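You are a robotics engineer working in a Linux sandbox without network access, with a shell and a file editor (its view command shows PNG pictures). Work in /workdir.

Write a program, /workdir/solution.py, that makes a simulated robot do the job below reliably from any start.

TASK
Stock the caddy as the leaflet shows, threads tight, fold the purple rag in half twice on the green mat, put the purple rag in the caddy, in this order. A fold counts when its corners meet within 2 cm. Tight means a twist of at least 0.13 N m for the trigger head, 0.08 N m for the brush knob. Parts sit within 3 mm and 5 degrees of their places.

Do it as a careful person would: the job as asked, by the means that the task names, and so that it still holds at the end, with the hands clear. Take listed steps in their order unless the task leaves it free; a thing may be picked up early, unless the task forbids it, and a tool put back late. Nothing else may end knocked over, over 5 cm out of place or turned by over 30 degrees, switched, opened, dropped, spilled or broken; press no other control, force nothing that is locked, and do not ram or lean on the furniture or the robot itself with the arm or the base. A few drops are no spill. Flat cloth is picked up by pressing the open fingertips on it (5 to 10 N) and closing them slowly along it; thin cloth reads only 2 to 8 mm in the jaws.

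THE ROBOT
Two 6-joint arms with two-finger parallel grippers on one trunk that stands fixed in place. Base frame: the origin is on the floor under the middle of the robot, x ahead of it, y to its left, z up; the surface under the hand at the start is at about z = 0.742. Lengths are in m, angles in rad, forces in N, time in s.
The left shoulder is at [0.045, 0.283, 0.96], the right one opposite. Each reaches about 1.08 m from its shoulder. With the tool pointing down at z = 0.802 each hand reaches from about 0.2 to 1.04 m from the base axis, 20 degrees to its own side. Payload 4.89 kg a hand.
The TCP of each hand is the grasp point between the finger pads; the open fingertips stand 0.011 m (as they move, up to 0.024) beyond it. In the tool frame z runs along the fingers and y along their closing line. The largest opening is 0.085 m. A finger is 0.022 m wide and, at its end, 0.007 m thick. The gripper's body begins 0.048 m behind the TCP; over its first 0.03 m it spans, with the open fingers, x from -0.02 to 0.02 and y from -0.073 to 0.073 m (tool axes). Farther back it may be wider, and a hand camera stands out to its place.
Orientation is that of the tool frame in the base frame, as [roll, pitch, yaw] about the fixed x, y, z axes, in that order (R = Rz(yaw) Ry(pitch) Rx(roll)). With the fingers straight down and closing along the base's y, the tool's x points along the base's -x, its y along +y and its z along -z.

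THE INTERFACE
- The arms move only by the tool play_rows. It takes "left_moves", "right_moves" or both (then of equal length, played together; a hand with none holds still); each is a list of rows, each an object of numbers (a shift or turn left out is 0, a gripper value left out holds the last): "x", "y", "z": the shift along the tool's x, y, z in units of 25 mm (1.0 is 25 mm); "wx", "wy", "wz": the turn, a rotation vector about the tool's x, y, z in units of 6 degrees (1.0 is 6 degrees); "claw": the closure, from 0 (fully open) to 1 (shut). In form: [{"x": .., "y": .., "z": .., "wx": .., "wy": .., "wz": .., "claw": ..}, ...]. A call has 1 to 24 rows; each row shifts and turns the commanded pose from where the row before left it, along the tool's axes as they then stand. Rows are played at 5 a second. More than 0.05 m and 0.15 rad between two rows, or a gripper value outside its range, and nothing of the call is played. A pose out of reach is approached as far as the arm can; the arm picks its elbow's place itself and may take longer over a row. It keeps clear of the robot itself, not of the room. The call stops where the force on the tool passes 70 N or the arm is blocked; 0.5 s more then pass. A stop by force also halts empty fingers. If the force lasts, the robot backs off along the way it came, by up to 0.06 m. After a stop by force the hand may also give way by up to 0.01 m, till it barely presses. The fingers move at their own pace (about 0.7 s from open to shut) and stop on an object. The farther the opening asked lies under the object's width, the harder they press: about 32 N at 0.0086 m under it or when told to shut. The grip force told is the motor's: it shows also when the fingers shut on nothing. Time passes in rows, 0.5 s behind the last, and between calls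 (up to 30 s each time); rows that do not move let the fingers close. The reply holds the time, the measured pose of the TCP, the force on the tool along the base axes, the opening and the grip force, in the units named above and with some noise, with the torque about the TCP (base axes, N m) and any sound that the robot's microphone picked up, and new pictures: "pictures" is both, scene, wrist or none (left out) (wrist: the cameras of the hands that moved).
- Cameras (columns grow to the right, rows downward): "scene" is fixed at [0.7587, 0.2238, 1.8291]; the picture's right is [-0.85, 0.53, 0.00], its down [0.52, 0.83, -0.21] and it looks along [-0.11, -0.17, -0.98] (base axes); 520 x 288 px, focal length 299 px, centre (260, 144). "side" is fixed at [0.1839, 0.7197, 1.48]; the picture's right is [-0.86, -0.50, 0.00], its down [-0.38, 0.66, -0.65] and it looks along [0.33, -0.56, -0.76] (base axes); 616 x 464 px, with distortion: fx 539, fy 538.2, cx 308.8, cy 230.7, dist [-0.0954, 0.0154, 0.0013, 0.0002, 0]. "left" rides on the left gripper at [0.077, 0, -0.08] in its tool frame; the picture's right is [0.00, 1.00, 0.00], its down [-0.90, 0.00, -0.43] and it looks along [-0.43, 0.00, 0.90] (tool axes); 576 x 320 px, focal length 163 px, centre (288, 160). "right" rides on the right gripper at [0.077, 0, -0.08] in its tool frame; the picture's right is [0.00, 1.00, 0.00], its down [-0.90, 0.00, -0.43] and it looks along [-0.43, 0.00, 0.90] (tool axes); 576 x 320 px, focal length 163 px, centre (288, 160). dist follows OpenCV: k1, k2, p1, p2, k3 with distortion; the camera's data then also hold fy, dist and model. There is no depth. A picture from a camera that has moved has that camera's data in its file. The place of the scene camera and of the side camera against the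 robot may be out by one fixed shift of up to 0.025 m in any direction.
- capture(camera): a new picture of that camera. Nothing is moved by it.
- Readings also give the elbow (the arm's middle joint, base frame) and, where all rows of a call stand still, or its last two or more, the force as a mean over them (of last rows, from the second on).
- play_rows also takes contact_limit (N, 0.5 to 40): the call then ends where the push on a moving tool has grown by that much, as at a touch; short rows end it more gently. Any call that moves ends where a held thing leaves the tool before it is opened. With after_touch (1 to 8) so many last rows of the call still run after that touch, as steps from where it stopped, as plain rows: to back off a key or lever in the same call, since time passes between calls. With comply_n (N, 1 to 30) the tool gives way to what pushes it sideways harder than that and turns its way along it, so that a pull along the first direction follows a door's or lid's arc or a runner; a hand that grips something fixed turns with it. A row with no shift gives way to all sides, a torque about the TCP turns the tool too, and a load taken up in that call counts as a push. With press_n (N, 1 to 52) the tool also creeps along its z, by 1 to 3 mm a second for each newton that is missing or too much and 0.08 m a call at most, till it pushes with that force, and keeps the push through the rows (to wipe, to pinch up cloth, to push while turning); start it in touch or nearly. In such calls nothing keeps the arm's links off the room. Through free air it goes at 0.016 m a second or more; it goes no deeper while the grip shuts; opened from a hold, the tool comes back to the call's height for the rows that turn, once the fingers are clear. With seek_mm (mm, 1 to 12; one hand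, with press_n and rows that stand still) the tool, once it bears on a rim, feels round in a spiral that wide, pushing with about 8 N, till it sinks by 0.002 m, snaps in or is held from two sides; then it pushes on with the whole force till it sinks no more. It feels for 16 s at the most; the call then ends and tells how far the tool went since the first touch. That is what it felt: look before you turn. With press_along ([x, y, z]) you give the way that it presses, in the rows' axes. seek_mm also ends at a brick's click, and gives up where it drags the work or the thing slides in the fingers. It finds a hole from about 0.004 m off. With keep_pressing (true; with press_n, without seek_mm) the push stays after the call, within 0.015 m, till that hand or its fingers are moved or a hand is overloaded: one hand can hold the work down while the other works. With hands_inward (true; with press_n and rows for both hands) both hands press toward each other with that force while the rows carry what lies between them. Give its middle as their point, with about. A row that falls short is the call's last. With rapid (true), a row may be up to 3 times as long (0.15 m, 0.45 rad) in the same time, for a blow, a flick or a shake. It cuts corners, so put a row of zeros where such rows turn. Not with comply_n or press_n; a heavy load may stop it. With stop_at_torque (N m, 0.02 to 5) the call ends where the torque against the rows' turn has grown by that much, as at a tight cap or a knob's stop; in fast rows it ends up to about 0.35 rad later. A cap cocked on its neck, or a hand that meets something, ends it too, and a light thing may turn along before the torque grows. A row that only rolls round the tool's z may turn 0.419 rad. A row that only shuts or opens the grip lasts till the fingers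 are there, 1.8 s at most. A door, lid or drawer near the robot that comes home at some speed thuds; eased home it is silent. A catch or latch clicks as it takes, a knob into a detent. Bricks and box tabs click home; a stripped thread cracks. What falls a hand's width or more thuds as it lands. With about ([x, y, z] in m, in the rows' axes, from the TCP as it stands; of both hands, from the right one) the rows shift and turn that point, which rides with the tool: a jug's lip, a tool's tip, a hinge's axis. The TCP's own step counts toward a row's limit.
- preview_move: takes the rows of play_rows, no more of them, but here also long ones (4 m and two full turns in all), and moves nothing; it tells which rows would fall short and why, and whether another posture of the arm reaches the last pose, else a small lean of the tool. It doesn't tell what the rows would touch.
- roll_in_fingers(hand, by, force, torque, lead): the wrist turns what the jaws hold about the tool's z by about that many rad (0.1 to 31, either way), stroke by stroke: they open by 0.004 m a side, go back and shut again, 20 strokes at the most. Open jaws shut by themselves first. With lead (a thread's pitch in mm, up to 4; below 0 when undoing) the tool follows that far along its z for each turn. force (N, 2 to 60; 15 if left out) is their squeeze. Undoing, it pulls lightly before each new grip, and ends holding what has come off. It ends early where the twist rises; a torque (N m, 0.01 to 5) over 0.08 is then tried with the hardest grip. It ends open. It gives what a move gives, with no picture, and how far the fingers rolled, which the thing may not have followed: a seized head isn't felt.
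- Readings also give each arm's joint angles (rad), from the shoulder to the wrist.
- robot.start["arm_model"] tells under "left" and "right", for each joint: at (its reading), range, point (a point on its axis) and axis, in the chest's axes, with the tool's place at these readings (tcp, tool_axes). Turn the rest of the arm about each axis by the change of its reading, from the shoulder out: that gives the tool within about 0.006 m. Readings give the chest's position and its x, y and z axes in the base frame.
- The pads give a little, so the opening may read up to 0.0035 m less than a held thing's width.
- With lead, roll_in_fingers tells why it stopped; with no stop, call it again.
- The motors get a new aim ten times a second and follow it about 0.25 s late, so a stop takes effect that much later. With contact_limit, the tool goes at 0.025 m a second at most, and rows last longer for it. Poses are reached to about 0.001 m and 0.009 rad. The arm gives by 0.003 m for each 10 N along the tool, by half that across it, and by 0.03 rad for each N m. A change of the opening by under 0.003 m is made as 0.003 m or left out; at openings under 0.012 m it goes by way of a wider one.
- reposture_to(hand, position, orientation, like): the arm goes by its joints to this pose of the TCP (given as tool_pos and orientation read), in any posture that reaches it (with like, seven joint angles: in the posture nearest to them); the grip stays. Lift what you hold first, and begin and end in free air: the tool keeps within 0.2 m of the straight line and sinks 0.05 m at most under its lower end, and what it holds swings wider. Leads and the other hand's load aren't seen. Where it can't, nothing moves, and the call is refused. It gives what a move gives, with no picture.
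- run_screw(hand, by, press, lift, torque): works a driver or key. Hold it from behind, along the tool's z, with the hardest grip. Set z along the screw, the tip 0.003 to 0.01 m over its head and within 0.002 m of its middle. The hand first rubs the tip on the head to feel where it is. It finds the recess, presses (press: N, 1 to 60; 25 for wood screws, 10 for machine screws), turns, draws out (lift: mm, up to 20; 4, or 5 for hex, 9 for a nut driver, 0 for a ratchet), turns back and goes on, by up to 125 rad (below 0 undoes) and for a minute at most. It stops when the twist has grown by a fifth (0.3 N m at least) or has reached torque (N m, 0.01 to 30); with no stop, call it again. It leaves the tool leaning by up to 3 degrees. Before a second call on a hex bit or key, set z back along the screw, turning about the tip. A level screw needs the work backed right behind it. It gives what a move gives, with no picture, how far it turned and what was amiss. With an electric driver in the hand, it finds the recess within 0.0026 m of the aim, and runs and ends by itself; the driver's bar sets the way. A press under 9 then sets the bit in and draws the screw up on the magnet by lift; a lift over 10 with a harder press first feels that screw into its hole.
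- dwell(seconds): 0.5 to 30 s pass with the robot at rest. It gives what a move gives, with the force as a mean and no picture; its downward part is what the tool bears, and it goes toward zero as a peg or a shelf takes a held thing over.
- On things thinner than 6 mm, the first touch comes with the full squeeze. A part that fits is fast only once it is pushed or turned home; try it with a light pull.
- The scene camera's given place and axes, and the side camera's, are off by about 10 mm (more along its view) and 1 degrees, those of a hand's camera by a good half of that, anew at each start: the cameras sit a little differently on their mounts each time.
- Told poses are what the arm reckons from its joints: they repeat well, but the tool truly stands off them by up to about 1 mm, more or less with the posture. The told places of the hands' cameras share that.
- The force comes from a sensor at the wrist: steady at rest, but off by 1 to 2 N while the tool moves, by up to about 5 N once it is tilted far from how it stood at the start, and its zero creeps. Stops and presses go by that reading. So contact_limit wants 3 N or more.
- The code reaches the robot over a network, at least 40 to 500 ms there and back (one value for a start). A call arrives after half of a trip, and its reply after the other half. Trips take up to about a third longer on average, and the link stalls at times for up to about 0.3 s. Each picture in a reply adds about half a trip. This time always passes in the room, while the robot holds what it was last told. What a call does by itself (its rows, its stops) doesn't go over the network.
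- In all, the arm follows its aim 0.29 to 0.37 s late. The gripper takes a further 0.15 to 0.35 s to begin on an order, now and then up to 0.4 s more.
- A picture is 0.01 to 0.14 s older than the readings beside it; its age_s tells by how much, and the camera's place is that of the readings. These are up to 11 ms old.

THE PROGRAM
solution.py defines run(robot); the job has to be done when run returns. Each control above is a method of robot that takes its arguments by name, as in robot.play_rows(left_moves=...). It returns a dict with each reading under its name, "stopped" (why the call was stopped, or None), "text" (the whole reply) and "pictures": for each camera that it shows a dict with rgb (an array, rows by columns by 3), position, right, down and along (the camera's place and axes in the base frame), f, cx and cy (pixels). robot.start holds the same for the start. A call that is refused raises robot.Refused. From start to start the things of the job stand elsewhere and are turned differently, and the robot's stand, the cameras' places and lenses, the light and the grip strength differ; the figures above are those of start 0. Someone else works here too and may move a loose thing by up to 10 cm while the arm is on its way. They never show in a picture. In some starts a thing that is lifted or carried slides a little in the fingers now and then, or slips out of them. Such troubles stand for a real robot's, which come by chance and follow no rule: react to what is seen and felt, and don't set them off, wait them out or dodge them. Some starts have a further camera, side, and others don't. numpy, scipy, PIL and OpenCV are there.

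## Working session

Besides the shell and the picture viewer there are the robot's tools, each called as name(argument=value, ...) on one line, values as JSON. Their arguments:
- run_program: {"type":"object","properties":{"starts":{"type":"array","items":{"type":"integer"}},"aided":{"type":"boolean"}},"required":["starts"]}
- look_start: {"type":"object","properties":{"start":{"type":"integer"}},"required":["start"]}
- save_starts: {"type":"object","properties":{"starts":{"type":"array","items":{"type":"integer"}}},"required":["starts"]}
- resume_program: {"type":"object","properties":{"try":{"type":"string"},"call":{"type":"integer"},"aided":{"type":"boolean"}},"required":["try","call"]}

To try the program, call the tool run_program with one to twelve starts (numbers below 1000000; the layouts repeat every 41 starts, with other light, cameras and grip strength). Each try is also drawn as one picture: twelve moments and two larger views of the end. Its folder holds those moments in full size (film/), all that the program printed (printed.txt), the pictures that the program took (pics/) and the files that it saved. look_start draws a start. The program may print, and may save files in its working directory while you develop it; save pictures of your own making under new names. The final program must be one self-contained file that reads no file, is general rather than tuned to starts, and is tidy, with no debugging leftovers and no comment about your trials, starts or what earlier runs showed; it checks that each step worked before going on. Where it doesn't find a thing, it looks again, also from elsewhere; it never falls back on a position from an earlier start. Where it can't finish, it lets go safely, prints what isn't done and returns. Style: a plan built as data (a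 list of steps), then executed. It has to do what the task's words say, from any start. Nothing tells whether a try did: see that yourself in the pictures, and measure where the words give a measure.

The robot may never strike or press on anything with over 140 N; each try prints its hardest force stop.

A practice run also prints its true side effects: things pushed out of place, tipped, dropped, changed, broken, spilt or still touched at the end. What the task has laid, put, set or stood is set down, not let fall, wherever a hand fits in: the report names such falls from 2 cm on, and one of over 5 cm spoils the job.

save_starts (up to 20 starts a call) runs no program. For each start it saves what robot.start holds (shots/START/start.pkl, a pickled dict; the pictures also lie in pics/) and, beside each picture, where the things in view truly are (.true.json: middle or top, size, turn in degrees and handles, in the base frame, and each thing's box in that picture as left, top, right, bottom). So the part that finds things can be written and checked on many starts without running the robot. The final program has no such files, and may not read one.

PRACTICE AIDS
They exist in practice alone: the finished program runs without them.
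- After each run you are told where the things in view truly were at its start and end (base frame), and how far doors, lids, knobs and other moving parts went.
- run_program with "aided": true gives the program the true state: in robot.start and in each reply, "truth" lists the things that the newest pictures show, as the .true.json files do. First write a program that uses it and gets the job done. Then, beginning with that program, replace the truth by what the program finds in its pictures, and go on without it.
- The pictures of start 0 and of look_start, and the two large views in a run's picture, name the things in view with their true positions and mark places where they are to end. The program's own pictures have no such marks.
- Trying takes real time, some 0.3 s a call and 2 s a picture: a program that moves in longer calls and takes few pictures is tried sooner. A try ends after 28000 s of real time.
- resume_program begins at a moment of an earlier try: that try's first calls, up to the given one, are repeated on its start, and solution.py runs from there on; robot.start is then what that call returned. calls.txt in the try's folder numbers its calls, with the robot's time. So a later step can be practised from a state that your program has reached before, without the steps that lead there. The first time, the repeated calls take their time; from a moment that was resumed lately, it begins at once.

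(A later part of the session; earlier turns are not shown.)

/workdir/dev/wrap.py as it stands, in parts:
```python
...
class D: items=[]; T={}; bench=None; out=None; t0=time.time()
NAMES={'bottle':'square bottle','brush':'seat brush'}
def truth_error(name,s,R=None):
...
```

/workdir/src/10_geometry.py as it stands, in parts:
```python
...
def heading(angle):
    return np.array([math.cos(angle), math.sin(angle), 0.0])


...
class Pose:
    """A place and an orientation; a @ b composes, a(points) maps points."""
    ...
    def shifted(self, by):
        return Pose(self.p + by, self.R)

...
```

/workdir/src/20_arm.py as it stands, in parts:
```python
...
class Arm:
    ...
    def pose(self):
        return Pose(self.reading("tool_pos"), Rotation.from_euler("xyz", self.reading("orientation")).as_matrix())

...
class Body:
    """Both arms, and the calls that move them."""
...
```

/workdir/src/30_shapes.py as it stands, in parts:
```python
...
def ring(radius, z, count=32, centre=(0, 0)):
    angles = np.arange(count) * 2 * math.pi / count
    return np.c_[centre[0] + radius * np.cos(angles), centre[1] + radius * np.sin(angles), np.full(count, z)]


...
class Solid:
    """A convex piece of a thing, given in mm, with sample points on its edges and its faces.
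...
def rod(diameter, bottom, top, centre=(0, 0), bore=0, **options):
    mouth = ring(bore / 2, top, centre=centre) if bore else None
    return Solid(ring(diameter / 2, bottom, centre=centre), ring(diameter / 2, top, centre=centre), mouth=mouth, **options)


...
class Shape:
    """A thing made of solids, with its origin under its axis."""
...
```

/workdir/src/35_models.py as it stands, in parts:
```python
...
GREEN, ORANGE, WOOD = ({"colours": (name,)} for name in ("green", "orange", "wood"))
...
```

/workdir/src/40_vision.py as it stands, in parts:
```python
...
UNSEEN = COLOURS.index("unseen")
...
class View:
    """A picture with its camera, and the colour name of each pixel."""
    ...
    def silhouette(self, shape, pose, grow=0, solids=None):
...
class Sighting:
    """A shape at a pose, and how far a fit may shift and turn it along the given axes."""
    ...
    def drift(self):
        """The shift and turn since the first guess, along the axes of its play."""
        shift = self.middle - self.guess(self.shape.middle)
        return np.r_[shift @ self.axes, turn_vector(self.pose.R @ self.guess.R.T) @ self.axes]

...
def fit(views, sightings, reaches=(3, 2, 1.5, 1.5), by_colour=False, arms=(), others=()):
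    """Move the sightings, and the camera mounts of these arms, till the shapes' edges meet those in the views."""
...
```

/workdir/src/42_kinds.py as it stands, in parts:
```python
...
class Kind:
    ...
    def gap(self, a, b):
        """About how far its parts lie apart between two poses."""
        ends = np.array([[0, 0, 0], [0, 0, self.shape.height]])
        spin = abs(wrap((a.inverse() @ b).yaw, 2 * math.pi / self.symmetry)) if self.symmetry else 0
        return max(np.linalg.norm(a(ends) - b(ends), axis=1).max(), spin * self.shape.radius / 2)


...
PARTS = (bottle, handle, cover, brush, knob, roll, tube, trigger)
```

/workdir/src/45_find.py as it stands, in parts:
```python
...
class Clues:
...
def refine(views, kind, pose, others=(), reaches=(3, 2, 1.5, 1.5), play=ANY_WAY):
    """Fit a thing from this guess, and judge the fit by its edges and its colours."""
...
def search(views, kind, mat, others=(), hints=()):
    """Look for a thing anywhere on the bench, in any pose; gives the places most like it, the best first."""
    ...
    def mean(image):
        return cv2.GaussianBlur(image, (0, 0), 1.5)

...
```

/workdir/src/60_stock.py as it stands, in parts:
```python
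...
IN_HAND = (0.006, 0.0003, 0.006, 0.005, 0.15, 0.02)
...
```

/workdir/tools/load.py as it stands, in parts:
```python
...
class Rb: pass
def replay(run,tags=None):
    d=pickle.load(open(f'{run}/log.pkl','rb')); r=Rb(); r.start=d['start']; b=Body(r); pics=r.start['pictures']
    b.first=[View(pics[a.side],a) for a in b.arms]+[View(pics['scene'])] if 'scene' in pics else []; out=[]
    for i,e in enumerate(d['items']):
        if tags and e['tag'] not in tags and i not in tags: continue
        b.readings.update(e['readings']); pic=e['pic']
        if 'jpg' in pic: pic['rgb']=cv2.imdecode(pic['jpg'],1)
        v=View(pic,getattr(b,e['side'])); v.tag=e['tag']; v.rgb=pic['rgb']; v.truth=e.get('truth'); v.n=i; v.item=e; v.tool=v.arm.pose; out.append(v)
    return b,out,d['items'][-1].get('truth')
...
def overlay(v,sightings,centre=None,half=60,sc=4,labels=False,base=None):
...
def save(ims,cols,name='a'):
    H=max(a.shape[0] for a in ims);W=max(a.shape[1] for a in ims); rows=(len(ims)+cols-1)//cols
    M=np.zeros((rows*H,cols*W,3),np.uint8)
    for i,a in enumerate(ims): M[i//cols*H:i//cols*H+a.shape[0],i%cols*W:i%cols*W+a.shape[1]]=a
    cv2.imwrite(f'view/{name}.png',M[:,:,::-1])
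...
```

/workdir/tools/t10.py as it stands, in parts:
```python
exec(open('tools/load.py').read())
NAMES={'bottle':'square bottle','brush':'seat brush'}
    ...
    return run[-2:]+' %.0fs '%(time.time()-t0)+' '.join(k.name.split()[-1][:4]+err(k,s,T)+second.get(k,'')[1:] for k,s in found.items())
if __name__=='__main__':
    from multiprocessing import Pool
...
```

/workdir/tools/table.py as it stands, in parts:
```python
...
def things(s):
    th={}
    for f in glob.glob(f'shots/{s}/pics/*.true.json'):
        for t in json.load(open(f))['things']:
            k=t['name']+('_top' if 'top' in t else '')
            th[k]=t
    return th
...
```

```bash
cd /workdir; cut -c1-200 runs/024_start49/dev.txt
```

```text
  28 #16 v9   found caddy n10 merit 0.62 [0.585 0.185 0.767] tilt 0 err [ 0.  -0.1] yaw -0.1
  28 #16 v9   found caddy n10 merit 0.65 [0.585 0.185 0.766] tilt 0 err [-0.3  0.1] yaw -0.1
  28 #16 v9   found rack n10 merit 0.70 [0.601 0.35  0.774] tilt 0 
  28 #16 v9   found bottle n10 merit 0.61 [ 0.769 -0.258  0.806] tilt 0 err [-0.3 -1.9  0.1] tilt 0/0
  28 #16 v9   found roller handle n10 merit 0.74 [0.792 0.279 0.817] tilt 0 err [ 0.2 -0.5 -0.6] tilt 0/0
  28 #16 v9   found roll cover n10 merit 0.61 [ 0.568 -0.292  0.781] tilt 0 err [-0.7 -0.8  0.9] tilt 0/0
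  28 #16 v9   found brush n10 merit 0.63 [ 0.57  -0.373  0.766] tilt 0 err [-0.9 -0.8  1. ] tilt 0/0
  28 #16 v9   found brush knob n10 merit 0.78 [ 0.575 -0.224  0.757] tilt 3 err [-0.4 -0.4  2.1] tilt 3/0
  28 #16 v9   found lint roll n10 merit 0.68 [ 0.701 -0.245  0.781] tilt 0 err [-0.7 -1.   0.6] tilt 0/0
  28 #16 v9   found dip tube n10 merit 0.60 [0.5   0.35  0.815] tilt 0 err [ 0.3 -0.1  0.5] tilt 0/0
  28 #16 v9   found trigger head n10 merit 0.60 [0.558 0.412 0.779] tilt 87 err [1.  0.  1.3] tilt 87/88
  28 #16 v9 ===== put in the bottle
  75 #23 v12   found bottle n3 merit 0.69 [ 0.768 -0.257  0.806] tilt 0 err [-0.8 -0.9 -0. ] tilt 0/0
  75 #23 v12   check bottle n1 merit 0.64 score 0.80/204 gap 1.2 [ 0.2 -0.2  1. ] err [-0.6 -1.   1. ] tilt 0/0
  75 #23 v12 carry right cost 1.88 rank 0 slant 15>15 home True [ 0.768 -0.257  0.742] [0.686 0.251 0.746]
  84 #26 v13   check bottle n1 merit 0.58 score 0.63/192 gap 2.5 [ 1.9  0.3 -1.2] err [ 1.  -0.5 -1.3] tilt 0/0
  91 #28 v13 take True [ 0.4  0.2 -0.2] 0.0468 0.0494
  91 #29 v14 in hand grip score 0.57/84 drift [-5.9  6.6] 3.1deg | assumed err [ 0.7 -0.7 -0.2] tilt 0/0 | fit err [-5.1 -0.5  6.5] tilt 2/0
  99 #32 v15 in hand over score 0.70/86 drift [-5.5  7.8] 5.0deg | assumed err [-0.2 -0.4  0.2] tilt 0/0 | fit err [-5.6 -0.2  8. ] tilt 4/0
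  99 #32 v15   check caddy n1 merit 0.48 score 0.55/470 gap 1.3 [-0.6  0.   1.2] err [-0.9 -0.3] yaw -0.2
 106 #35 v15   peck 0 left 0.5 at [0.3 0. ] [1.4 0.  1.5]
 123 #43 v18   found caddy n3 merit 0.60 [0.585 0.185 0.767] tilt 0 err [-0.4 -0.5] yaw -0.1
 123 #43 v18   check bottle n3 merit 0.68 score 0.73/437 gap 1.1 [-0.1  0.2 -1.1] err [-0.1 -0.5  0.6] tilt 0/0
 123 #43 v18 ===== put in the dip tube
 145 #50 v21   found dip tube n3 merit 0.63 [0.5   0.35  0.813] tilt 0 err [ 0.2  0.1 -0.6] tilt 0/0
 145 #50 v21   check dip tube n1 merit 0.56 score 0.80/82 gap 1.2 [-0.4  0.  -0.6] err [-0.3  0.1 -1.2] tilt 0/0
 145 #50 v21 carry left cost 2.32 rank 0 slant 0>0 home True [0.499 0.351 0.749] [0.686 0.25  0.757]
 157 #53 v22   check dip tube n1 merit 0.61 score 0.85/84 gap 0.8 [ 0.1  0.1 -0.2] err [ 0.3  0.1 -0.8] tilt 0/0
 161 #55 v22 take True [-0.3  0.9  0.3] 0.0229 0.024800000000000003
 161 #56 v23 in hand grip score 0.57/103 drift [3.5 0. ] 3.2deg | assumed err [-0.4  1.   0.6] tilt 0/0 | fit err [3.1 0.9 0.6] tilt 3/0
 166 #58 v24 in hand over score 0.72/101 drift [-0.7  0.8] -0.4deg | assumed err [-0.8  1.6  0.8] tilt 0/1 | fit err [-1.5  1.1  1.6] tilt 0/1
 166 #58 v24   check caddy n1 merit 0.60 score 0.81/623 gap 1.0 [0.  1.  0.2] err [-0.4  0.5] yaw -0.2
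 180 #62 v24   peck 0 left -2.1 at [0.7 0.4] [ 0.3 -0.1  0. ]
 198 #70 v27   found caddy n3 merit 0.63 [0.585 0.185 0.767] tilt 0 err [0.1 0.2] yaw -0.2
 198 #70 v27   check dip tube n3 merit 0.66 score 0.77/137 gap 1.9 [ 0.1 -0.5 -1.6] err [ 0.6  0.4 -0.6] tilt 0/0
 198 #70 v27 ===== screw on the trigger head
 212 #76 v30   found trigger head n3 merit 0.69 [0.558 0.412 0.778] tilt 89 err [ 0.8 -0.2  0.2] tilt 89/88
 212 #76 v30   check trigger head n1 merit 0.67 score 0.81/163 gap 0.4 [-0.3 -0.2 -0.1] err [ 0.5 -0.4  0.2] tilt 88/88
 212 #76 v30 carry left cost 6.30 rank 0 slant 29>59 home False [0.562 0.38  0.759] [ 0.474 -0.212  0.742]
 225 #79 v31   check trigger head n1 merit 0.60 score 0.66/186 gap 1.3 [-0.7 -0.8  0.8] err [ 0.1 -1.   1. ] tilt 89/88
 232 #81 v31 take True [ 0.5 -1.8 -1.4] 0.0189 0.018000000000000002
 232 #82 v32 in hand grip score 0.63/95 drift [ 2.1 -1.1] 2.1deg | assumed err [-0.   0.4 -0.3] tilt 88/88 | fit err [ 2.1  0.6 -1.3] tilt 91/88
 241 #85 v33 in hand relay score 0.46/95 drift [-1.9  1.1] 0.5deg | assumed err [-0.1  0.  -0.1] tilt 0/2 | fit err [-1.9  0.3  1. ] tilt 0/2
 244 #86 v33 set down at -0.1
 269 #96 v36   found trigger head n3 merit 0.57 [ 0.459 -0.201  0.775] tilt 0 err [-0.8 -0.7 -0.1] tilt 0/0
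 269 #96 v36   check trigger head n1 merit 0.54 score 0.63/149 gap 0.4 [0.1 0.1 0.2] err [-0.7 -0.6  0.1] tilt 0/0
 269 #96 v36 carry left cost 1.65 rank 0 slant 0>0 home True [ 0.474 -0.213  0.742] [0.687 0.251 0.863]
 286 #101 v37   check trigger head n1 merit 0.46 score 0.40/132 gap 2.3 [ 1.5  0.2 -1.1] err [ 0.7 -0.5 -1.2] tilt 0/0
 290 #103 v37 take True [ 0.2 -0.6 -0.8] 0.0185 0.018000000000000002
 290 #104 v38 in hand grip score 0.50/68 drift [-0.6  0.8] 0.5deg | assumed err [-0.2 -0.1  0.2] tilt 0/2 | fit err [-0.8  0.2  1. ] tilt 0/2
 296 #106 v39 in hand over score 0.57/69 drift [ 1.1 -0.4] 2.8deg | assumed err [-0.7  0.5 -0. ] tilt 0/1 | fit err [ 0.4  0.6 -0.5] tilt 2/1
 296 #106 v39   check caddy n1 merit 0.60 score 0.80/581 gap 0.6 [-0.2  0.4  0.4] err [-0.2  0.6] yaw -0.2
 302 #109 v39   peck 0 left -2.6 at [ 0.4 -0.7] [ 0.4  0.1 -0.7]
 302 #109 v39 arc 2.9000000000000004 2.8000000000000003
 311 #111 v39   stroke True total 166 z 123.3 [-3.6  0.7  3.3] [0.0, 0.22, 0.03] 0.0181 yaw -76 None
 331 #117 v39   stroke True total 346 z 120.3 [-3.2  0.9  4.8] [0.15, 0.17, 0.03] 0.0181 yaw 104 None
 350 #123 v39   stroke True total 526 z 119.1 [-0.9  0.2  4.5] [0.16, -0.03, 0.04] 0.0181 yaw -76 None
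 369 #129 v39   stroke True total 706 z 118.3 [-2.6  1.   4.3] [0.03, 0.03, 0.04] 0.0181 yaw 104 None
 382 #134 v39   stroke False total 886 z 118.1 [0.  0.9 0. ] [-0.01, -0.17, -0.15] 0.0181 yaw 74 stopped in row 8 (left hand): the torque grew by the amount asked; the commanded pose is now the measur
 384 #135 v39   rest [-0.03, -0.05, -0.03]
 401 #143 v42   found caddy n3 merit 0.62 [0.585 0.185 0.767] tilt 0 err [0.2 0.2] yaw -0.2
 401 #143 v42   check trigger head n3 merit 0.48 score 0.61/352 gap 3.9 [ 1.2  0.5 -2.6] err [ 0.6  0.5 -1. ] tilt 1/0
 401 #143 v42 ===== put in the brush
 421 #150 v45   found brush n3 merit 0.60 [ 0.57  -0.373  0.765] tilt 0 err [-0.5 -1.2  0. ] tilt 0/0
 421 #150 v45   check brush n1 merit 0.59 score 0.67/224 gap 1.9 [-0.7 -0.9 -1.5] err [-1.2 -2.  -1.5] tilt 1/0
 421 #150 v45 carry right cost 2.47 rank 0 slant 0>0 home True [ 0.57  -0.373  0.742] [0.687 0.18  0.748]
 431 #153 v46   check brush n1 merit 0.61 score 0.69/194 gap 1.1 [-0.1  1.  -0.1] err [-0.6 -0.1 -0.1] tilt 0/0
 436 #155 v46 take True [ 0.4 -0.6 -0.4] 0.0699 0.069
 436 #156 v47 in hand grip score 0.67/164 drift [-0.5  0.9] 2.6deg | assumed err [-0.4 -0.2 -0. ] tilt 0/0 | fit err [-0.9 -0.2  0.9] tilt 2/0
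 445 #159 v48 in hand over score 0.65/162 drift [-0.3 -0.3] 3.2deg | assumed err [-0.1  0.2 -0. ] tilt 0/0 | fit err [-0.4  0.5 -0.3] tilt 3/0
 445 #159 v48   check caddy n1 merit 0.46 score 0.56/435 gap 1.1 [-0.7 -0.7  0.5] err [-0.5 -0.5] yaw -0.2
 452 #162 v48   peck 0 left -1.2 at [-0.3 -0.5] [0.4 0.7 0.8]
 469 #170 v51   found caddy n3 merit 0.54 [0.585 0.185 0.768] tilt 0 err [-0.1 -0.2] yaw -0.2
 469 #170 v51   check brush n3 merit 0.65 score 0.67/482 gap 2.5 [ 0.8  0.5 -1.2] err [-0.1  0.2  0.4] tilt 3/0
 469 #170 v51 ===== screw on the brush knob
 484 #176 v54   found brush knob n3 merit 0.74 [ 0.574 -0.225  0.755] tilt 0 err [-0.9 -0.7 -0.2] tilt 0/0
 484 #176 v54   check brush knob n1 merit 0.70 score 0.79/63 gap 0.5 [-0.1  0.4 -0.2] err [-1.  -0.3 -0.4] tilt 0/0
 484 #176 v54 carry right cost 1.95 rank 0 slant 0>0 home True [ 0.574 -0.225  0.742] [0.686 0.18  0.787]
 493 #179 v55   check brush knob n1 merit 0.64 score 0.72/57 gap 0.9 [-0.   0.7  0.5] err [-0.9  0.1  0.2] tilt 0/0
 498 #181 v55 take True [ 0.6 -0.  -0.6] 0.0275 0.0277
 498 #182 v56 in hand grip score 0.40/21 drift [-0.8 -0.4] -0.9deg | assumed err [0.9 0.5 0.2] tilt 0/0 | fit err [ 0.1  0.5 -0.2] tilt 0/0
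 504 #184 v57 in hand over score 0.79/21 drift [-0.9  0.1] -1.3deg | assumed err [ 0.7 -0.3  0.7] tilt 0/0 | fit err [-0.2 -0.3  0.9] tilt 1/0
 504 #184 v57   check caddy n1 merit 0.51 score 0.70/527 gap 1.0 [-0.4 -0.8  0.2] err [-0.6 -1.1] yaw -0.1
 510 #187 v57   peck 0 left -2.6 at [-0.4 -0.3] [0. 0. 1.]
 510 #187 v57 arc 0.8 0.9
 513 #188 v57   stroke True total 46 z 44.8 [-0.8  0.   4.9] [-0.02, 0.0, 0.04] 0.0275 yaw 134 None
 525 #192 v57   stroke True total 143 z 43.9 [0.2 0.  3.2] [0.01, 0.03, 0.03] 0.0273 yaw 134 None
 538 #196 v57   stroke True total 241 z 44.4 [-0.4  0.2  4.7] [-0.02, -0.04, 0.02] 0.0279 yaw 134 None
 550 #200 v57   stroke True total 338 z 43.8 [-2.5 -0.3  3.6] [-0.11, 0.06, 0.03] 0.0279 yaw 134 None
 562 #204 v57   stroke True total 435 z 42.7 [0.6 0.8 2.8] [-0.07, 0.07, 0.02] 0.0275 yaw 134 None
 575 #208 v57   stroke True total 533 z 43.8 [0.2 0.6 3.5] [-0.06, -0.06, 0.03] 0.0275 yaw 134 None
 586 #212 v57   stroke True total 630 z 43.9 [ 0.4 -0.6  5.7] [0.0, 0.13, 0.03] 0.0279 yaw 134 None
 598 #216 v57   stroke True total 728 z 43.3 [2.8 1.  3.1] [-0.04, 0.08, 0.03] 0.0275 yaw 134 None
 610 #220 v57   stroke True total 825 z 42.5 [0.2 1.2 3.2] [-0.18, -0.01, 0.04] 0.0275 yaw 134 None
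 622 #224 v57   stroke True total 922 z 42.0 [ 0.  -0.1  5.6] [-0.05, 0.11, 0.03] 0.0279 yaw 134 None
 635 #228 v57   stroke True total 1020 z 40.4 [-0.4  1.4  3.2] [-0.18, 0.0, 0.03] 0.0275 yaw 134 None
 647 #232 v57   stroke True total 1117 z 41.4 [-0.4 -0.1  3.6] [-0.06, 0.06, 0.03] 0.0275 yaw 134 None
 659 #236 v57   stroke True total 1215 z 41.2 [-0.2  0.5  3.4] [-0.14, -0.08, 0.02] 0.0279 yaw 134 None
 671 #240 v57   stroke True total 1312 z 41.7 [1.  1.  2.6] [-0.17, -0.06, 0.03] 0.0275 yaw 133 None
 683 #244 v57   stroke True total 1409 z 41.8 [-0.6 -0.5  2.6] [0.01, 0.09, 0.03] 0.0275 yaw 134 None
 695 #248 v57   stroke True total 1507 z 40.8 [ 0.1 -0.3  5.4] [-0.08, 0.04, 0.02] 0.0279 yaw 134 None
 707 #252 v57   stroke True total 1604 z 39.4 [-0.9  0.2  4.4] [-0.11, 0.03, 0.02] 0.0275 yaw 134 None
 720 #256 v57   stroke True total 1702 z 39.3 [0.5 0.7 4.1] [-0.15, 0.25, 0.03] 0.0275 yaw 134 None
 728 #259 v57 TROUBLE the brush knob doesn't get tight
 728 #259 v57 END real 711 cpu 99
```

```bash
cd /workdir && grep -h -i -A28 "grip brush knob" runs/01[123]*/printed.txt | cut -c1-170 | head -34; echo; tail -12 runs/024_start59/dev.txt | cut -c1-200; echo; grep -A40 "trigger head$" runs/024_start44/dev.txt | grep -v "in hand\|found" | cut -c1-180; tail -3 runs/024_start49/calls.txt | cut -c1-300; ls runs/024_start49
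```

```text
grip brush knob [ 0.6145 -0.2754  0.7757] yaw0 F [ 0.1 -0.1  0.5] Mz 0.0 w 0.0273 31.2  t 194.6 stops so far: 1, the hardest at 70 N
 lifted [ 0.6153 -0.2756  1.0001] yaw0 F [ 0.4 -0.2 -0.7] Mz -0.01 w 0.0273 30.9  t 196.4 stops so far: 1, the hardest at 70 N
 over [0.4862 0.1478 0.8384] yaw34 F [-0.1 -0.6  0.5] Mz 0.03 w 0.0275 31.1  t 202.9 stops so far: 1, the hardest at 70 N
    brush knob [  4.5902 101.0739  75.    ] [0.804, 0.831] yaw 313.0 tilt 1 | caddy [0.481, 0.249, 0.766] -174.0
 down; base z 0.0614 [0.4856 0.1486 0.8369] yaw34 F [0.4 0.  1. ] Mz 0.03 w 0.0275 31.1 stopped in row t 204.2 stops so far: 1, the hardest at 70 N
 turn; base z 0.0610 [0.4866 0.1487 0.8365] yaw-25 F [0.2 0.8 2.8] Mz 0.02 w 0.0275 30.3  t 206.7 stops so far: 1, the hardest at 70 N
 turn; base z 0.0608 [0.4874 0.1487 0.8363] yaw-25 F [-0.6 -0.7  4.4] Mz 0.04 w 0.0279 31.1  t 214.3 stops so far: 1, the hardest at 70 N
 turn; base z 0.0592 [0.4863 0.1475 0.8347] yaw-25 F [0.6 0.2 3.8] Mz 0.01 w 0.0275 30.6  t 222.1 stops so far: 1, the hardest at 70 N
 turn; base z 0.0579 [0.4873 0.1481 0.8334] yaw-26 F [0.5 0.5 3. ] Mz 0.03 w 0.0275 30.7  t 230.4 stops so far: 1, the hardest at 70 N
 turn; base z 0.0570 [0.4874 0.1484 0.8325] yaw-26 F [-0.7 -0.1  5.1] Mz 0.03 w 0.0279 30.9  t 238.2 stops so far: 1, the hardest at 70 N
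 turn; base z 0.0555 [0.4865 0.1477 0.831 ] yaw-25 F [0.3 0.3 3. ] Mz 0.02 w 0.0275 31.0  t 246.6 stops so far: 1, the hardest at 70 N
 turn; base z 0.0555 [0.4863 0.1471 0.831 ] yaw-25 F [0.6 0.9 3. ] Mz 0.02 w 0.0275 30.9  t 254.4 stops so far: 1, the hardest at 70 N
 turn; base z 0.0548 [0.4868 0.1481 0.8303] yaw-26 F [-0.7 -0.9  4.8] Mz 0.04 w 0.0279 30.9  t 262.2 stops so far: 1, the hardest at 70 N
 turn; base z 0.0529 [0.487  0.1482 0.8284] yaw-25 F [-0.7 -0.3  5. ] Mz 0.04 w 0.0275 30.3  t 270.5 stops so far: 1, the hardest at 70 N
 turn; base z 0.0514 [0.4872 0.1484 0.8269] yaw-25 F [-0.6  0.2  3.2] Mz 0.03 w 0.0275 30.3  t 278.3 stops so far: 1, the hardest at 70 N
 turn; base z 0.0508 [0.4866 0.1475 0.8263] yaw-25 F [-0.9  1.4  3.6] Mz 0.04 w 0.0279 30.7  t 286.3 stops so far: 1, the hardest at 70 N
 turn; base z 0.0514 [0.4868 0.1476 0.8269] yaw-25 F [ 0.1 -0.3  4.8] Mz 0.02 w 0.0275 31.0  t 294.1 stops so far: 1, the hardest at 70 N
 turn; base z 0.0496 [0.487  0.1478 0.8251] yaw-25 F [-0.5 -0.5  4.8] Mz 0.03 w 0.0273 31.3  t 302.1 stops so far: 1, the hardest at 70 N
 turn; base z 0.0474 [0.4866 0.1475 0.8229] yaw-26 F [0.4 0.4 5.3] Mz 0.02 w 0.0279 31.3  t 310.4 stops so far: 1, the hardest at 70 N
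 turn; base z 0.0456 [0.4871 0.148  0.8211] yaw-25 F [ 0.2 -0.1  2.9] Mz 0.04 w 0.0273 30.7  t 318.8 stops so far: 1, the hardest at 70 N
 turn; base z 0.0448 [0.4873 0.1472 0.8203] yaw-25 F [-0.6 -0.1  5.2] Mz 0.04 w 0.0273 31.5  t 326.6 stops so far: 1, the hardest at 70 N
 turn; base z 0.0402 [0.4863 0.1482 0.8157] yaw-17 F [ 0.   0.6 -0.2] Mz -0.03 w 0.0279 30.9 stopped in row t 334.9 stops so far: 1, the hardest at 70 N
    brush knob [  4.5902 101.0739  67.    ] [0.796, 0.822] yaw 22.0 tilt 0 | caddy [0.481, 0.249, 0.766] -174.0
    seat brush [  5.5848 100.9694  39.    ] [0.758, 0.804] yaw 181.0 tilt 0 | caddy [0.481, 0.249, 0.766] -174.0
 again [0.4863 0.1482 0.8158] yaw-21 F [0.5 0.  0.2] Mz 0.02 w 0.0279 30.3 stopped in row t 336.6 stops so far: 1, the hardest at 70 N
    brush knob [  4.5902 101.0739  67.    ] [0.796, 0.822] yaw 19.0 tilt 0 | caddy [0.481, 0.249, 0.766] -174.0
    seat brush [  5.5848 100.9694  39.    ] [0.758, 0.804] yaw 180.0 tilt 0 | caddy [0.481, 0.249, 0.766] -174.0
 again [0.4863 0.1483 0.8154] yaw-22 F [0.3 0.2 0.2] Mz 0.01 w 0.0279 30.9 stopped in row t 338.1 stops so far: 1, the hardest at 70 N
    brush knob [  5.5848 100.9694  66.    ] [0.795, 0.821] yaw 17.0 tilt 0 | caddy [0.481, 0.249, 0.766] -174.0

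 107 #38 v18   found caddy n3 merit 0.69 [0.52  0.26  0.767] tilt 0 err [-0.9  0.3] yaw -0.3
 107 #38 v18   check caddy n1 merit 0.56 score 0.88/483 gap 0.4 [ 0.3 -0.   0.2] err [-0.5  0.3] yaw -0.4
 114 #40 v19 in hand over score 0.47/107 drift [-5.2  9. ] 5.5deg | assumed err [  0.1   0.1 -21.6] tilt 0/0 | fit err [ -5.    0.2 -12.6] tilt 5/0
 114 #40 v19   check caddy n1 merit 0.38 score 0.76/503 gap 0.6 [ 0.2 -0.2 -0.5] err [-0.7  0.1] yaw -0.3
 127 #46 v22   found caddy n3 merit 0.71 [0.52  0.26  0.767] tilt 0 err [-0.8  0.2] yaw -0.3
 127 #46 v22   check caddy n1 merit 0.58 score 0.89/480 gap 0.4 [ 0.3 -0.2  0.1] err [-0.4  0.1] yaw -0.4
 134 #48 v23 in hand over score 0.51/107 drift [-5.1  8. ] 4.4deg | assumed err [ -0.3   0.3 -21. ] tilt 0/0 | fit err [ -5.4   0.3 -13. ] tilt 4/0
 134 #48 v23   check caddy n1 merit 0.39 score 0.78/495 gap 0.6 [ 0.1  0.1 -0.6] err [-0.7  0.3] yaw -0.3
 148 #54 v26   found caddy n3 merit 0.70 [0.52  0.26  0.767] tilt 0 err [-0.8  0.3] yaw -0.3
 148 #54 v26   check caddy n1 merit 0.58 score 0.89/480 gap 0.4 [0.4 0.  0.1] err [-0.4  0.3] yaw -0.4
 148 #54 v26 TROUBLE the caddy doesn't stay where it was seen
 148 #54 v26 END real 205 cpu 66

 177 #71 v27 ===== screw on the trigger head
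 190 #77 v30   check trigger head n1 merit 0.58 score 0.71/152 gap 0.8 [-0.1 -0.  -0. ] err [-1.5 -0.1 -0.2] tilt 1/0
 190 #77 v30 carry left cost 1.65 rank 0 slant 0>0 home True [0.751 0.192 0.742] [0.51  0.317 0.863]
 204 #80 v31   check trigger head n1 merit 0.64 score 0.71/131 gap 0.4 [-0.3 -0.3 -0. ] err [-1.7 -0.4 -0.2] tilt 0/0
 208 #82 v31 take True [0.5 0.4 0.5] 0.0181 0.018000000000000002
 212 #85 v33   check caddy n1 merit 0.53 score 0.81/581 gap 0.4 [ 0.3 -0.1 -0.1] err [-0.5 -0.3] yaw 0.5
 218 #88 v33   peck 0 left -2.3 at [ 1.  -0.2] [-0.6 -0.4  2.8]
 218 #88 v33 arc 3.0 2.7
 226 #90 v33   stroke True total 172 z 123.5 [-0.8 -1.7  5.2] [-0.05, 0.02, 0.06] 0.0181 yaw -157 None
 244 #96 v33   stroke True total 352 z 120.1 [ 0.2 -0.5  3. ] [0.04, 0.01, 0.06] 0.0181 yaw 24 None
 262 #102 v33   stroke True total 532 z 120.9 [0.3 1.5 3.3] [0.05, -0.01, 0.05] 0.0181 yaw -157 None
 280 #108 v33   stroke True total 712 z 118.1 [0.8 2.5 4.9] [0.22, -0.02, 0.05] 0.0181 yaw 23 None
 292 #113 v33   stroke False total 892 z 117.6 [-0.1  0.   0.2] [-0.05, -0.1, 0.05] 0.0181 yaw -0 stopped in row 6 (left hand): the torque grew by the amount asked; the commanded p
 293 #114 v33   rest [-0.04, 0.04, 0.05]
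 308 #122 v36   check trigger head n3 merit 0.48 score 0.65/288 gap 2.4 [-0.  -0.2 -2.2] err [-2.4 -0.3 -0.5] tilt 0/0
 308 #122 v36 ===== put in the brush
 328 #129 v39   check brush n1 merit 0.64 score 0.74/223 gap 1.8 [-0.6 -0.2 -1.6] err [-0.5  0.5 -2. ] tilt 0/0
 328 #129 v39 carry right cost 2.59 rank 0 slant 0>0 home True [ 0.54  -0.205  0.742] [0.58  0.313 0.748]
 337 #132 v40   check brush n1 merit 0.59 score 0.68/194 gap 2.8 [ 1.1 -1.3 -2.1] err [ 1.2 -0.6 -2.6] tilt 0/0
 341 #134 v40 take True [ 0.  -0.1 -0.7] 0.0699 0.069
 352 #137 v41 STOPPED stopped in row 21 (right hand): the force on the tool passed its limit at 70 N (the readings are from after the stop); the commanded pose is now the measured 
 352 #137 v41 TROUBLE an arm was stopped on its way (stopped in row 21 (right hand): the force on the tool passed its limit at 70 N (the readings are from after the stop); the comm
 352 #137 v41 END real 360 cpu 82
257 721.9 s play_rows
258 726.0 s play_rows
259 728.0 s play_rows
calls.txt
dev.txt
film
film.png
log.pkl
pics
printed.txt
solution.py
```

```bash
cd /workdir && cat > tools/rv.py <<'E'
exec(open('tools/load.py').read())
def trace(*a): pass
KINDS={k.name:k for k in (caddy,rack,*PARTS)}
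NAMES={'bottle':'square bottle','brush':'seat brush'}
def rlog(run,which=None):
    """views of a dev run; each with .load .things .truth; mounts = last ones"""
    run=run if run.startswith('runs/') else 'runs/'+run
    d=pickle.load(open(f'{run}/log.pkl','rb')); r=Rb(); r.start=d['start']; b=Body(r); out={}
    for e in d['items']: getattr(b,e['side']).mount=Pose(*e['mount'])
    for i,e in enumerate(d['items']):
        if which is not None and not (which(i,e) if callable(which) else i in which or i<2): continue
        b.readings.update(e['readings']); pic=e['pic']; pic['rgb']=cv2.imdecode(pic['jpg'],1)
        v=View(pic,getattr(b,e['side'])); v.rgb=pic['rgb']; v.truth=e['truth']; v.n=i; v.item=e; v.opening=v.arm.opening
        v.load=e['load'] and Sighting(KINDS[e['load'][0]].shape,v.tool@Pose(*e['load'][1:]))
        v.things={KINDS[k]:Sighting(KINDS[k].shape,Pose(*p)) for k,p in e['things'].items()}; v.mat=e['mat'] and Pose(*e['mat']); out[i]=v
    b.clutter=d.get('clutter'); return b,out
def truepose(v):
    n=v.item['load'][0]; t=v.truth[NAMES.get(n,n)]; return Sighting(v.load.shape,v.load.pose.shifted(t['centre']-v.load.middle))
def label(im,text): cv2.putText(im,text,(3,12),0,.45,(255,255,255)); return im
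if __name__=='__main__':
    # rv.py cols mode run:i,j ...   mode: load | true | all | raw | lab
    cols,mode=int(sys.argv[1]),sys.argv[2]; ims=[]
    for a in sys.argv[3:]:
        run,ids=a.split(':'); ids=[int(i) for i in ids.split(',')]; b,V=rlog(run,ids)
        for i in ids:
            v=V[i]
            if mode in('load','true'): ims.append(label(overlay(v,[truepose(v) if mode=='true' else v.load],v.tool([0,0,0.025]),(75,85),2.2),a.split(':')[0]+' %d'%i))
            else: ims.append(label(overlay(v,list(v.things.values()) if mode=='all' else [],None,(288,160),1.3 if cols<3 else 0.9,mode=='lab'),run+' %d'%i))
    save(ims,cols)
E
python tools/rv.py 5 true 024_start49:14,15,23,24,32,33,38,39,47,48,56,57 024_start59:14,15 024_start44:14
```

```text
(no output)
```

View /workdir/view/a.png

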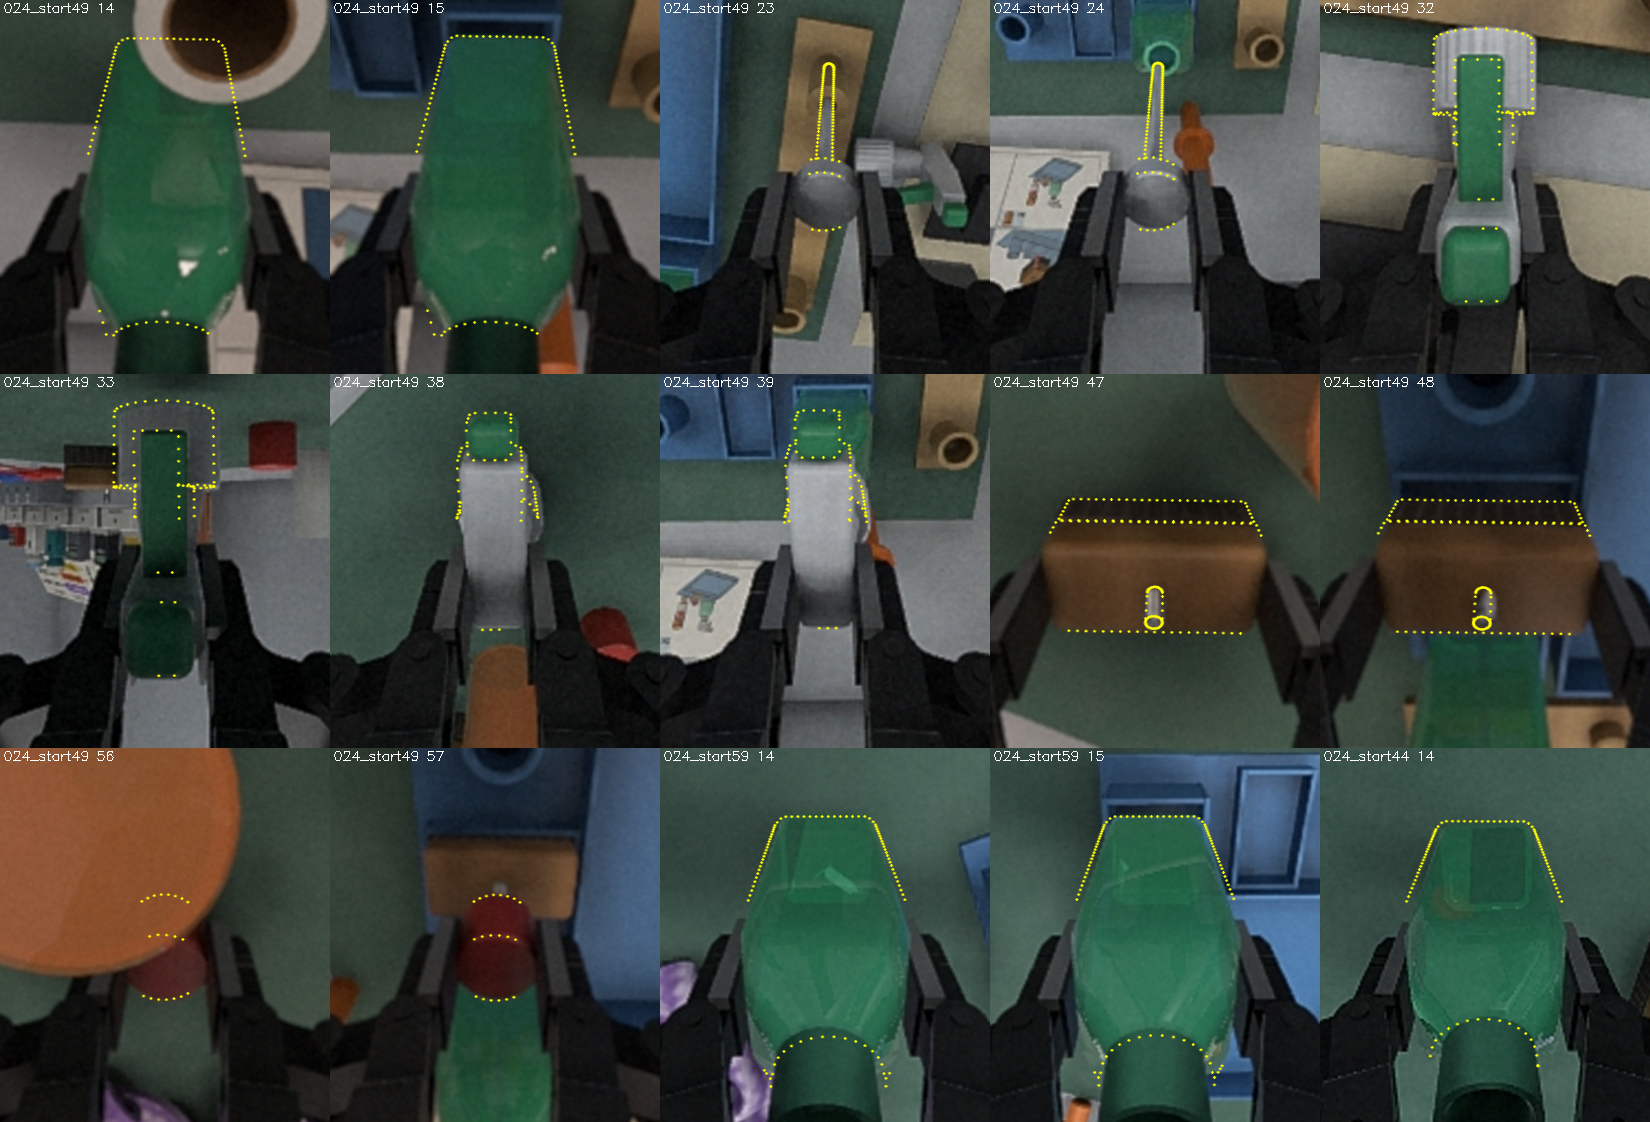

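```bash
cd /workdir && cat > tools/t18.py <<'E'
exec(open('tools/rv.py').read().split("if __name__")[0])
def rounded(side,r,z):
    return np.vstack([np.c_[sx*(side/2-r)+r*np.cos(a),sy*(side/2-r)+r*np.sin(a),[z]*len(a)] for k,(sx,sy) in enumerate(((1,1),(-1,1),(-1,-1),(1,-1))) for a in [np.radians(90*k+np.array([0,30,60,90]))]])
W=[]
for run,ids in (('024_start49',[14,15]),('024_start59',[14,15,19]),('024_start44',[14,15])):
    b,V=rlog(run,ids); W+=[V[i] for i in ids]
for side,r,h,hn in [(49.4,6.5,91,114),(49.4,9,91,114),(48.5,6.5,91,114),(48,7,91,114),(48,9,91,114),(48,7,94,114),(48,7,91,112),(47,7,91,114)]:
    S=Shape(Solid(rounded(side,r,0),rounded(side,r,h),ring(14,hn,16),creases=False,**GREEN),rod(25.6,hn,128,bore=18.8,**GREEN)); out=[]
    for v in W:
        s=Sighting(S,v.load.pose,IN_HAND,v.tool.R); fit([v],[s],(5,3,2,1.5,1.5)); d=s.drift(); out.append([d[0]*1000,d[2]*1000,np.degrees(d[4]),s.score])
    print(side,r,h,hn,np.mean(out,0).round(2),np.std(out,0).round(2))
rnd=np.random.default_rng(0)
for run in ('024_start49','024_start44'):
    b,V=rlog(run)
    import re
    for l in open(f'runs/{run}/dev.txt'):
        m=re.search(r'v(\d+)\s+check (.*) n1',l)
        if not m: continue
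        v=V[int(m[1])]; k=KINDS[m[2]]
        if k not in v.things or v.load and k is not caddy: continue
        if v.load: v.labels[v.silhouette(v.load.shape,v.load.pose,5)]=UNSEEN
        others=[s for kk,s in v.things.items() if kk is not k]; out=[]
        for d in (0,0.006,0.012,0.03,0.06):
            o=[]
            for i in range(1 if d==0 else 6):
                P=v.things[k].pose.shifted(d*heading(rnd.random()*6.3)); s=refine([v],k,P,others,(2,1.5),(0.002,)*3+(0.02,)*3); o.append((s.merit,s.score,2*s.merit-s.score,k.gap(s.pose,P)*1000))
            out.append('%.2f/%.2f/%d'%max(o)[1:])
        print(m[1],k.name[:8],*out)
E
export OMP_NUM_THREADS=1 OPENBLAS_NUM_THREADS=1; python tools/t18.py
```

```text
49.4 6.5 91 114 [-3.22  4.91  1.71  0.61] [1.1  1.66 1.48 0.06]
49.4 9 91 114 [-1.42  2.97  0.76  0.61] [0.86 1.24 0.97 0.05]
48.5 6.5 91 114 [-2.24  4.31  1.59  0.61] [0.81 1.27 1.11 0.06]
48 7 91 114 [-0.77  2.55  0.91  0.62] [0.67 1.13 1.14 0.05]
48 9 91 114 [0.9  0.47 0.03 0.64] [0.76 0.88 0.84 0.06]
48 7 94 114 [-0.74  2.53  0.88  0.63] [0.85 1.21 1.03 0.06]
48 7 91 112 [-1.05  1.56  1.54  0.64] [0.83 1.43 0.91 0.07]
47 7 91 114 [0.88 0.74 0.34 0.64] [0.85 1.1  0.92 0.07]
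12 bottle 0.80/0.48/1 0.49/0.47/1 0.36/0.44/1 0.28/0.41/1 0.24/0.26/1
13 bottle 0.63/0.53/2 0.45/0.53/3 0.29/0.50/1 0.23/0.37/1 0.23/0.25/2
15 caddy 0.55/0.40/1 0.47/0.39/0 0.43/0.40/1 0.28/0.36/0 0.29/0.28/0
21 dip tube 0.79/0.31/1 0.47/0.24/1 0.47/0.23/2 0.34/0.16/1 0.49/0.26/1
22 dip tube 0.85/0.37/0 0.46/0.38/0 0.45/0.27/0 0.38/0.21/0 0.50/0.29/1
24 caddy 0.81/0.39/1 0.62/0.37/2 0.44/0.42/1 0.30/0.47/0 0.28/0.38/0
30 trigger  0.81/0.52/0 0.55/0.52/1 0.42/0.35/0 0.38/0.43/1 0.37/0.10/0
31 trigger  0.66/0.54/1 0.59/0.49/0 0.32/0.40/0 0.41/0.17/0 0.33/0.18/1
36 trigger  0.62/0.45/1 0.45/0.42/0 0.34/0.40/0 0.30/0.29/1 0.17/0.09/1
37 trigger  0.40/0.52/2 0.50/0.55/0 0.31/0.31/0 0.29/0.15/1 0.32/0.05/0
39 caddy 0.80/0.40/0 0.58/0.39/0 0.38/0.41/0 0.32/0.43/0 0.35/0.38/0
45 brush 0.66/0.47/1 0.52/0.44/3 0.31/0.38/1 0.34/0.26/0 0.20/0.29/3
46 brush 0.69/0.52/1 0.40/0.41/0 0.33/0.29/1 0.32/0.25/1 0.18/0.27/0
48 caddy 0.56/0.35/1 0.40/0.35/1 0.35/0.38/0 0.29/0.42/0 0.22/0.43/0
54 brush kn 0.65/0.59/0 0.45/0.60/1 0.39/0.55/1 0.16/0.22/0 0.24/0.00/0
55 brush kn 0.72/0.56/0 0.37/0.54/0 0.25/0.45/1 0.22/0.18/0 0.22/0.00/1
57 caddy 0.70/0.33/0 0.46/0.36/1 0.40/0.30/0 0.27/0.43/1 0.21/0.47/0
12 bottle 0.70/0.57/1 0.52/0.54/1 0.35/0.50/1 0.30/0.38/1 0.27/0.16/0
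13 bottle 0.59/0.50/2 0.34/0.51/1 0.31/0.48/1 0.21/0.44/0 0.21/0.26/0
15 caddy 0.70/0.42/1 0.45/0.42/1 0.36/0.42/2 0.27/0.39/0 0.28/0.36/1
21 dip tube 0.76/0.49/0 0.53/0.46/1 0.43/0.37/2 0.33/0.19/2 0.27/0.22/2
22 dip tube 0.84/0.35/0 0.59/0.34/1 0.30/0.28/0 0.53/0.14/3 0.44/0.02/0
24 caddy 0.70/0.25/2 0.64/0.25/3 0.57/0.34/1 0.32/0.34/1 0.31/0.21/1
30 trigger  0.70/0.46/1 0.48/0.45/1 0.47/0.43/1 0.31/0.27/1 0.18/0.10/1
31 trigger  0.71/0.58/0 0.38/0.41/0 0.31/0.44/0 0.24/0.27/0 0.14/0.09/0
33 caddy 0.81/0.24/0 0.66/0.24/2 0.59/0.28/1 0.55/0.30/1 0.19/0.40/0
39 brush 0.74/0.55/1 0.55/0.50/2 0.44/0.44/2 0.26/0.27/1 0.31/0.27/0
40 brush 0.68/0.51/2 0.43/0.39/0 0.27/0.37/0 0.31/0.27/1 0.22/0.11/1
```

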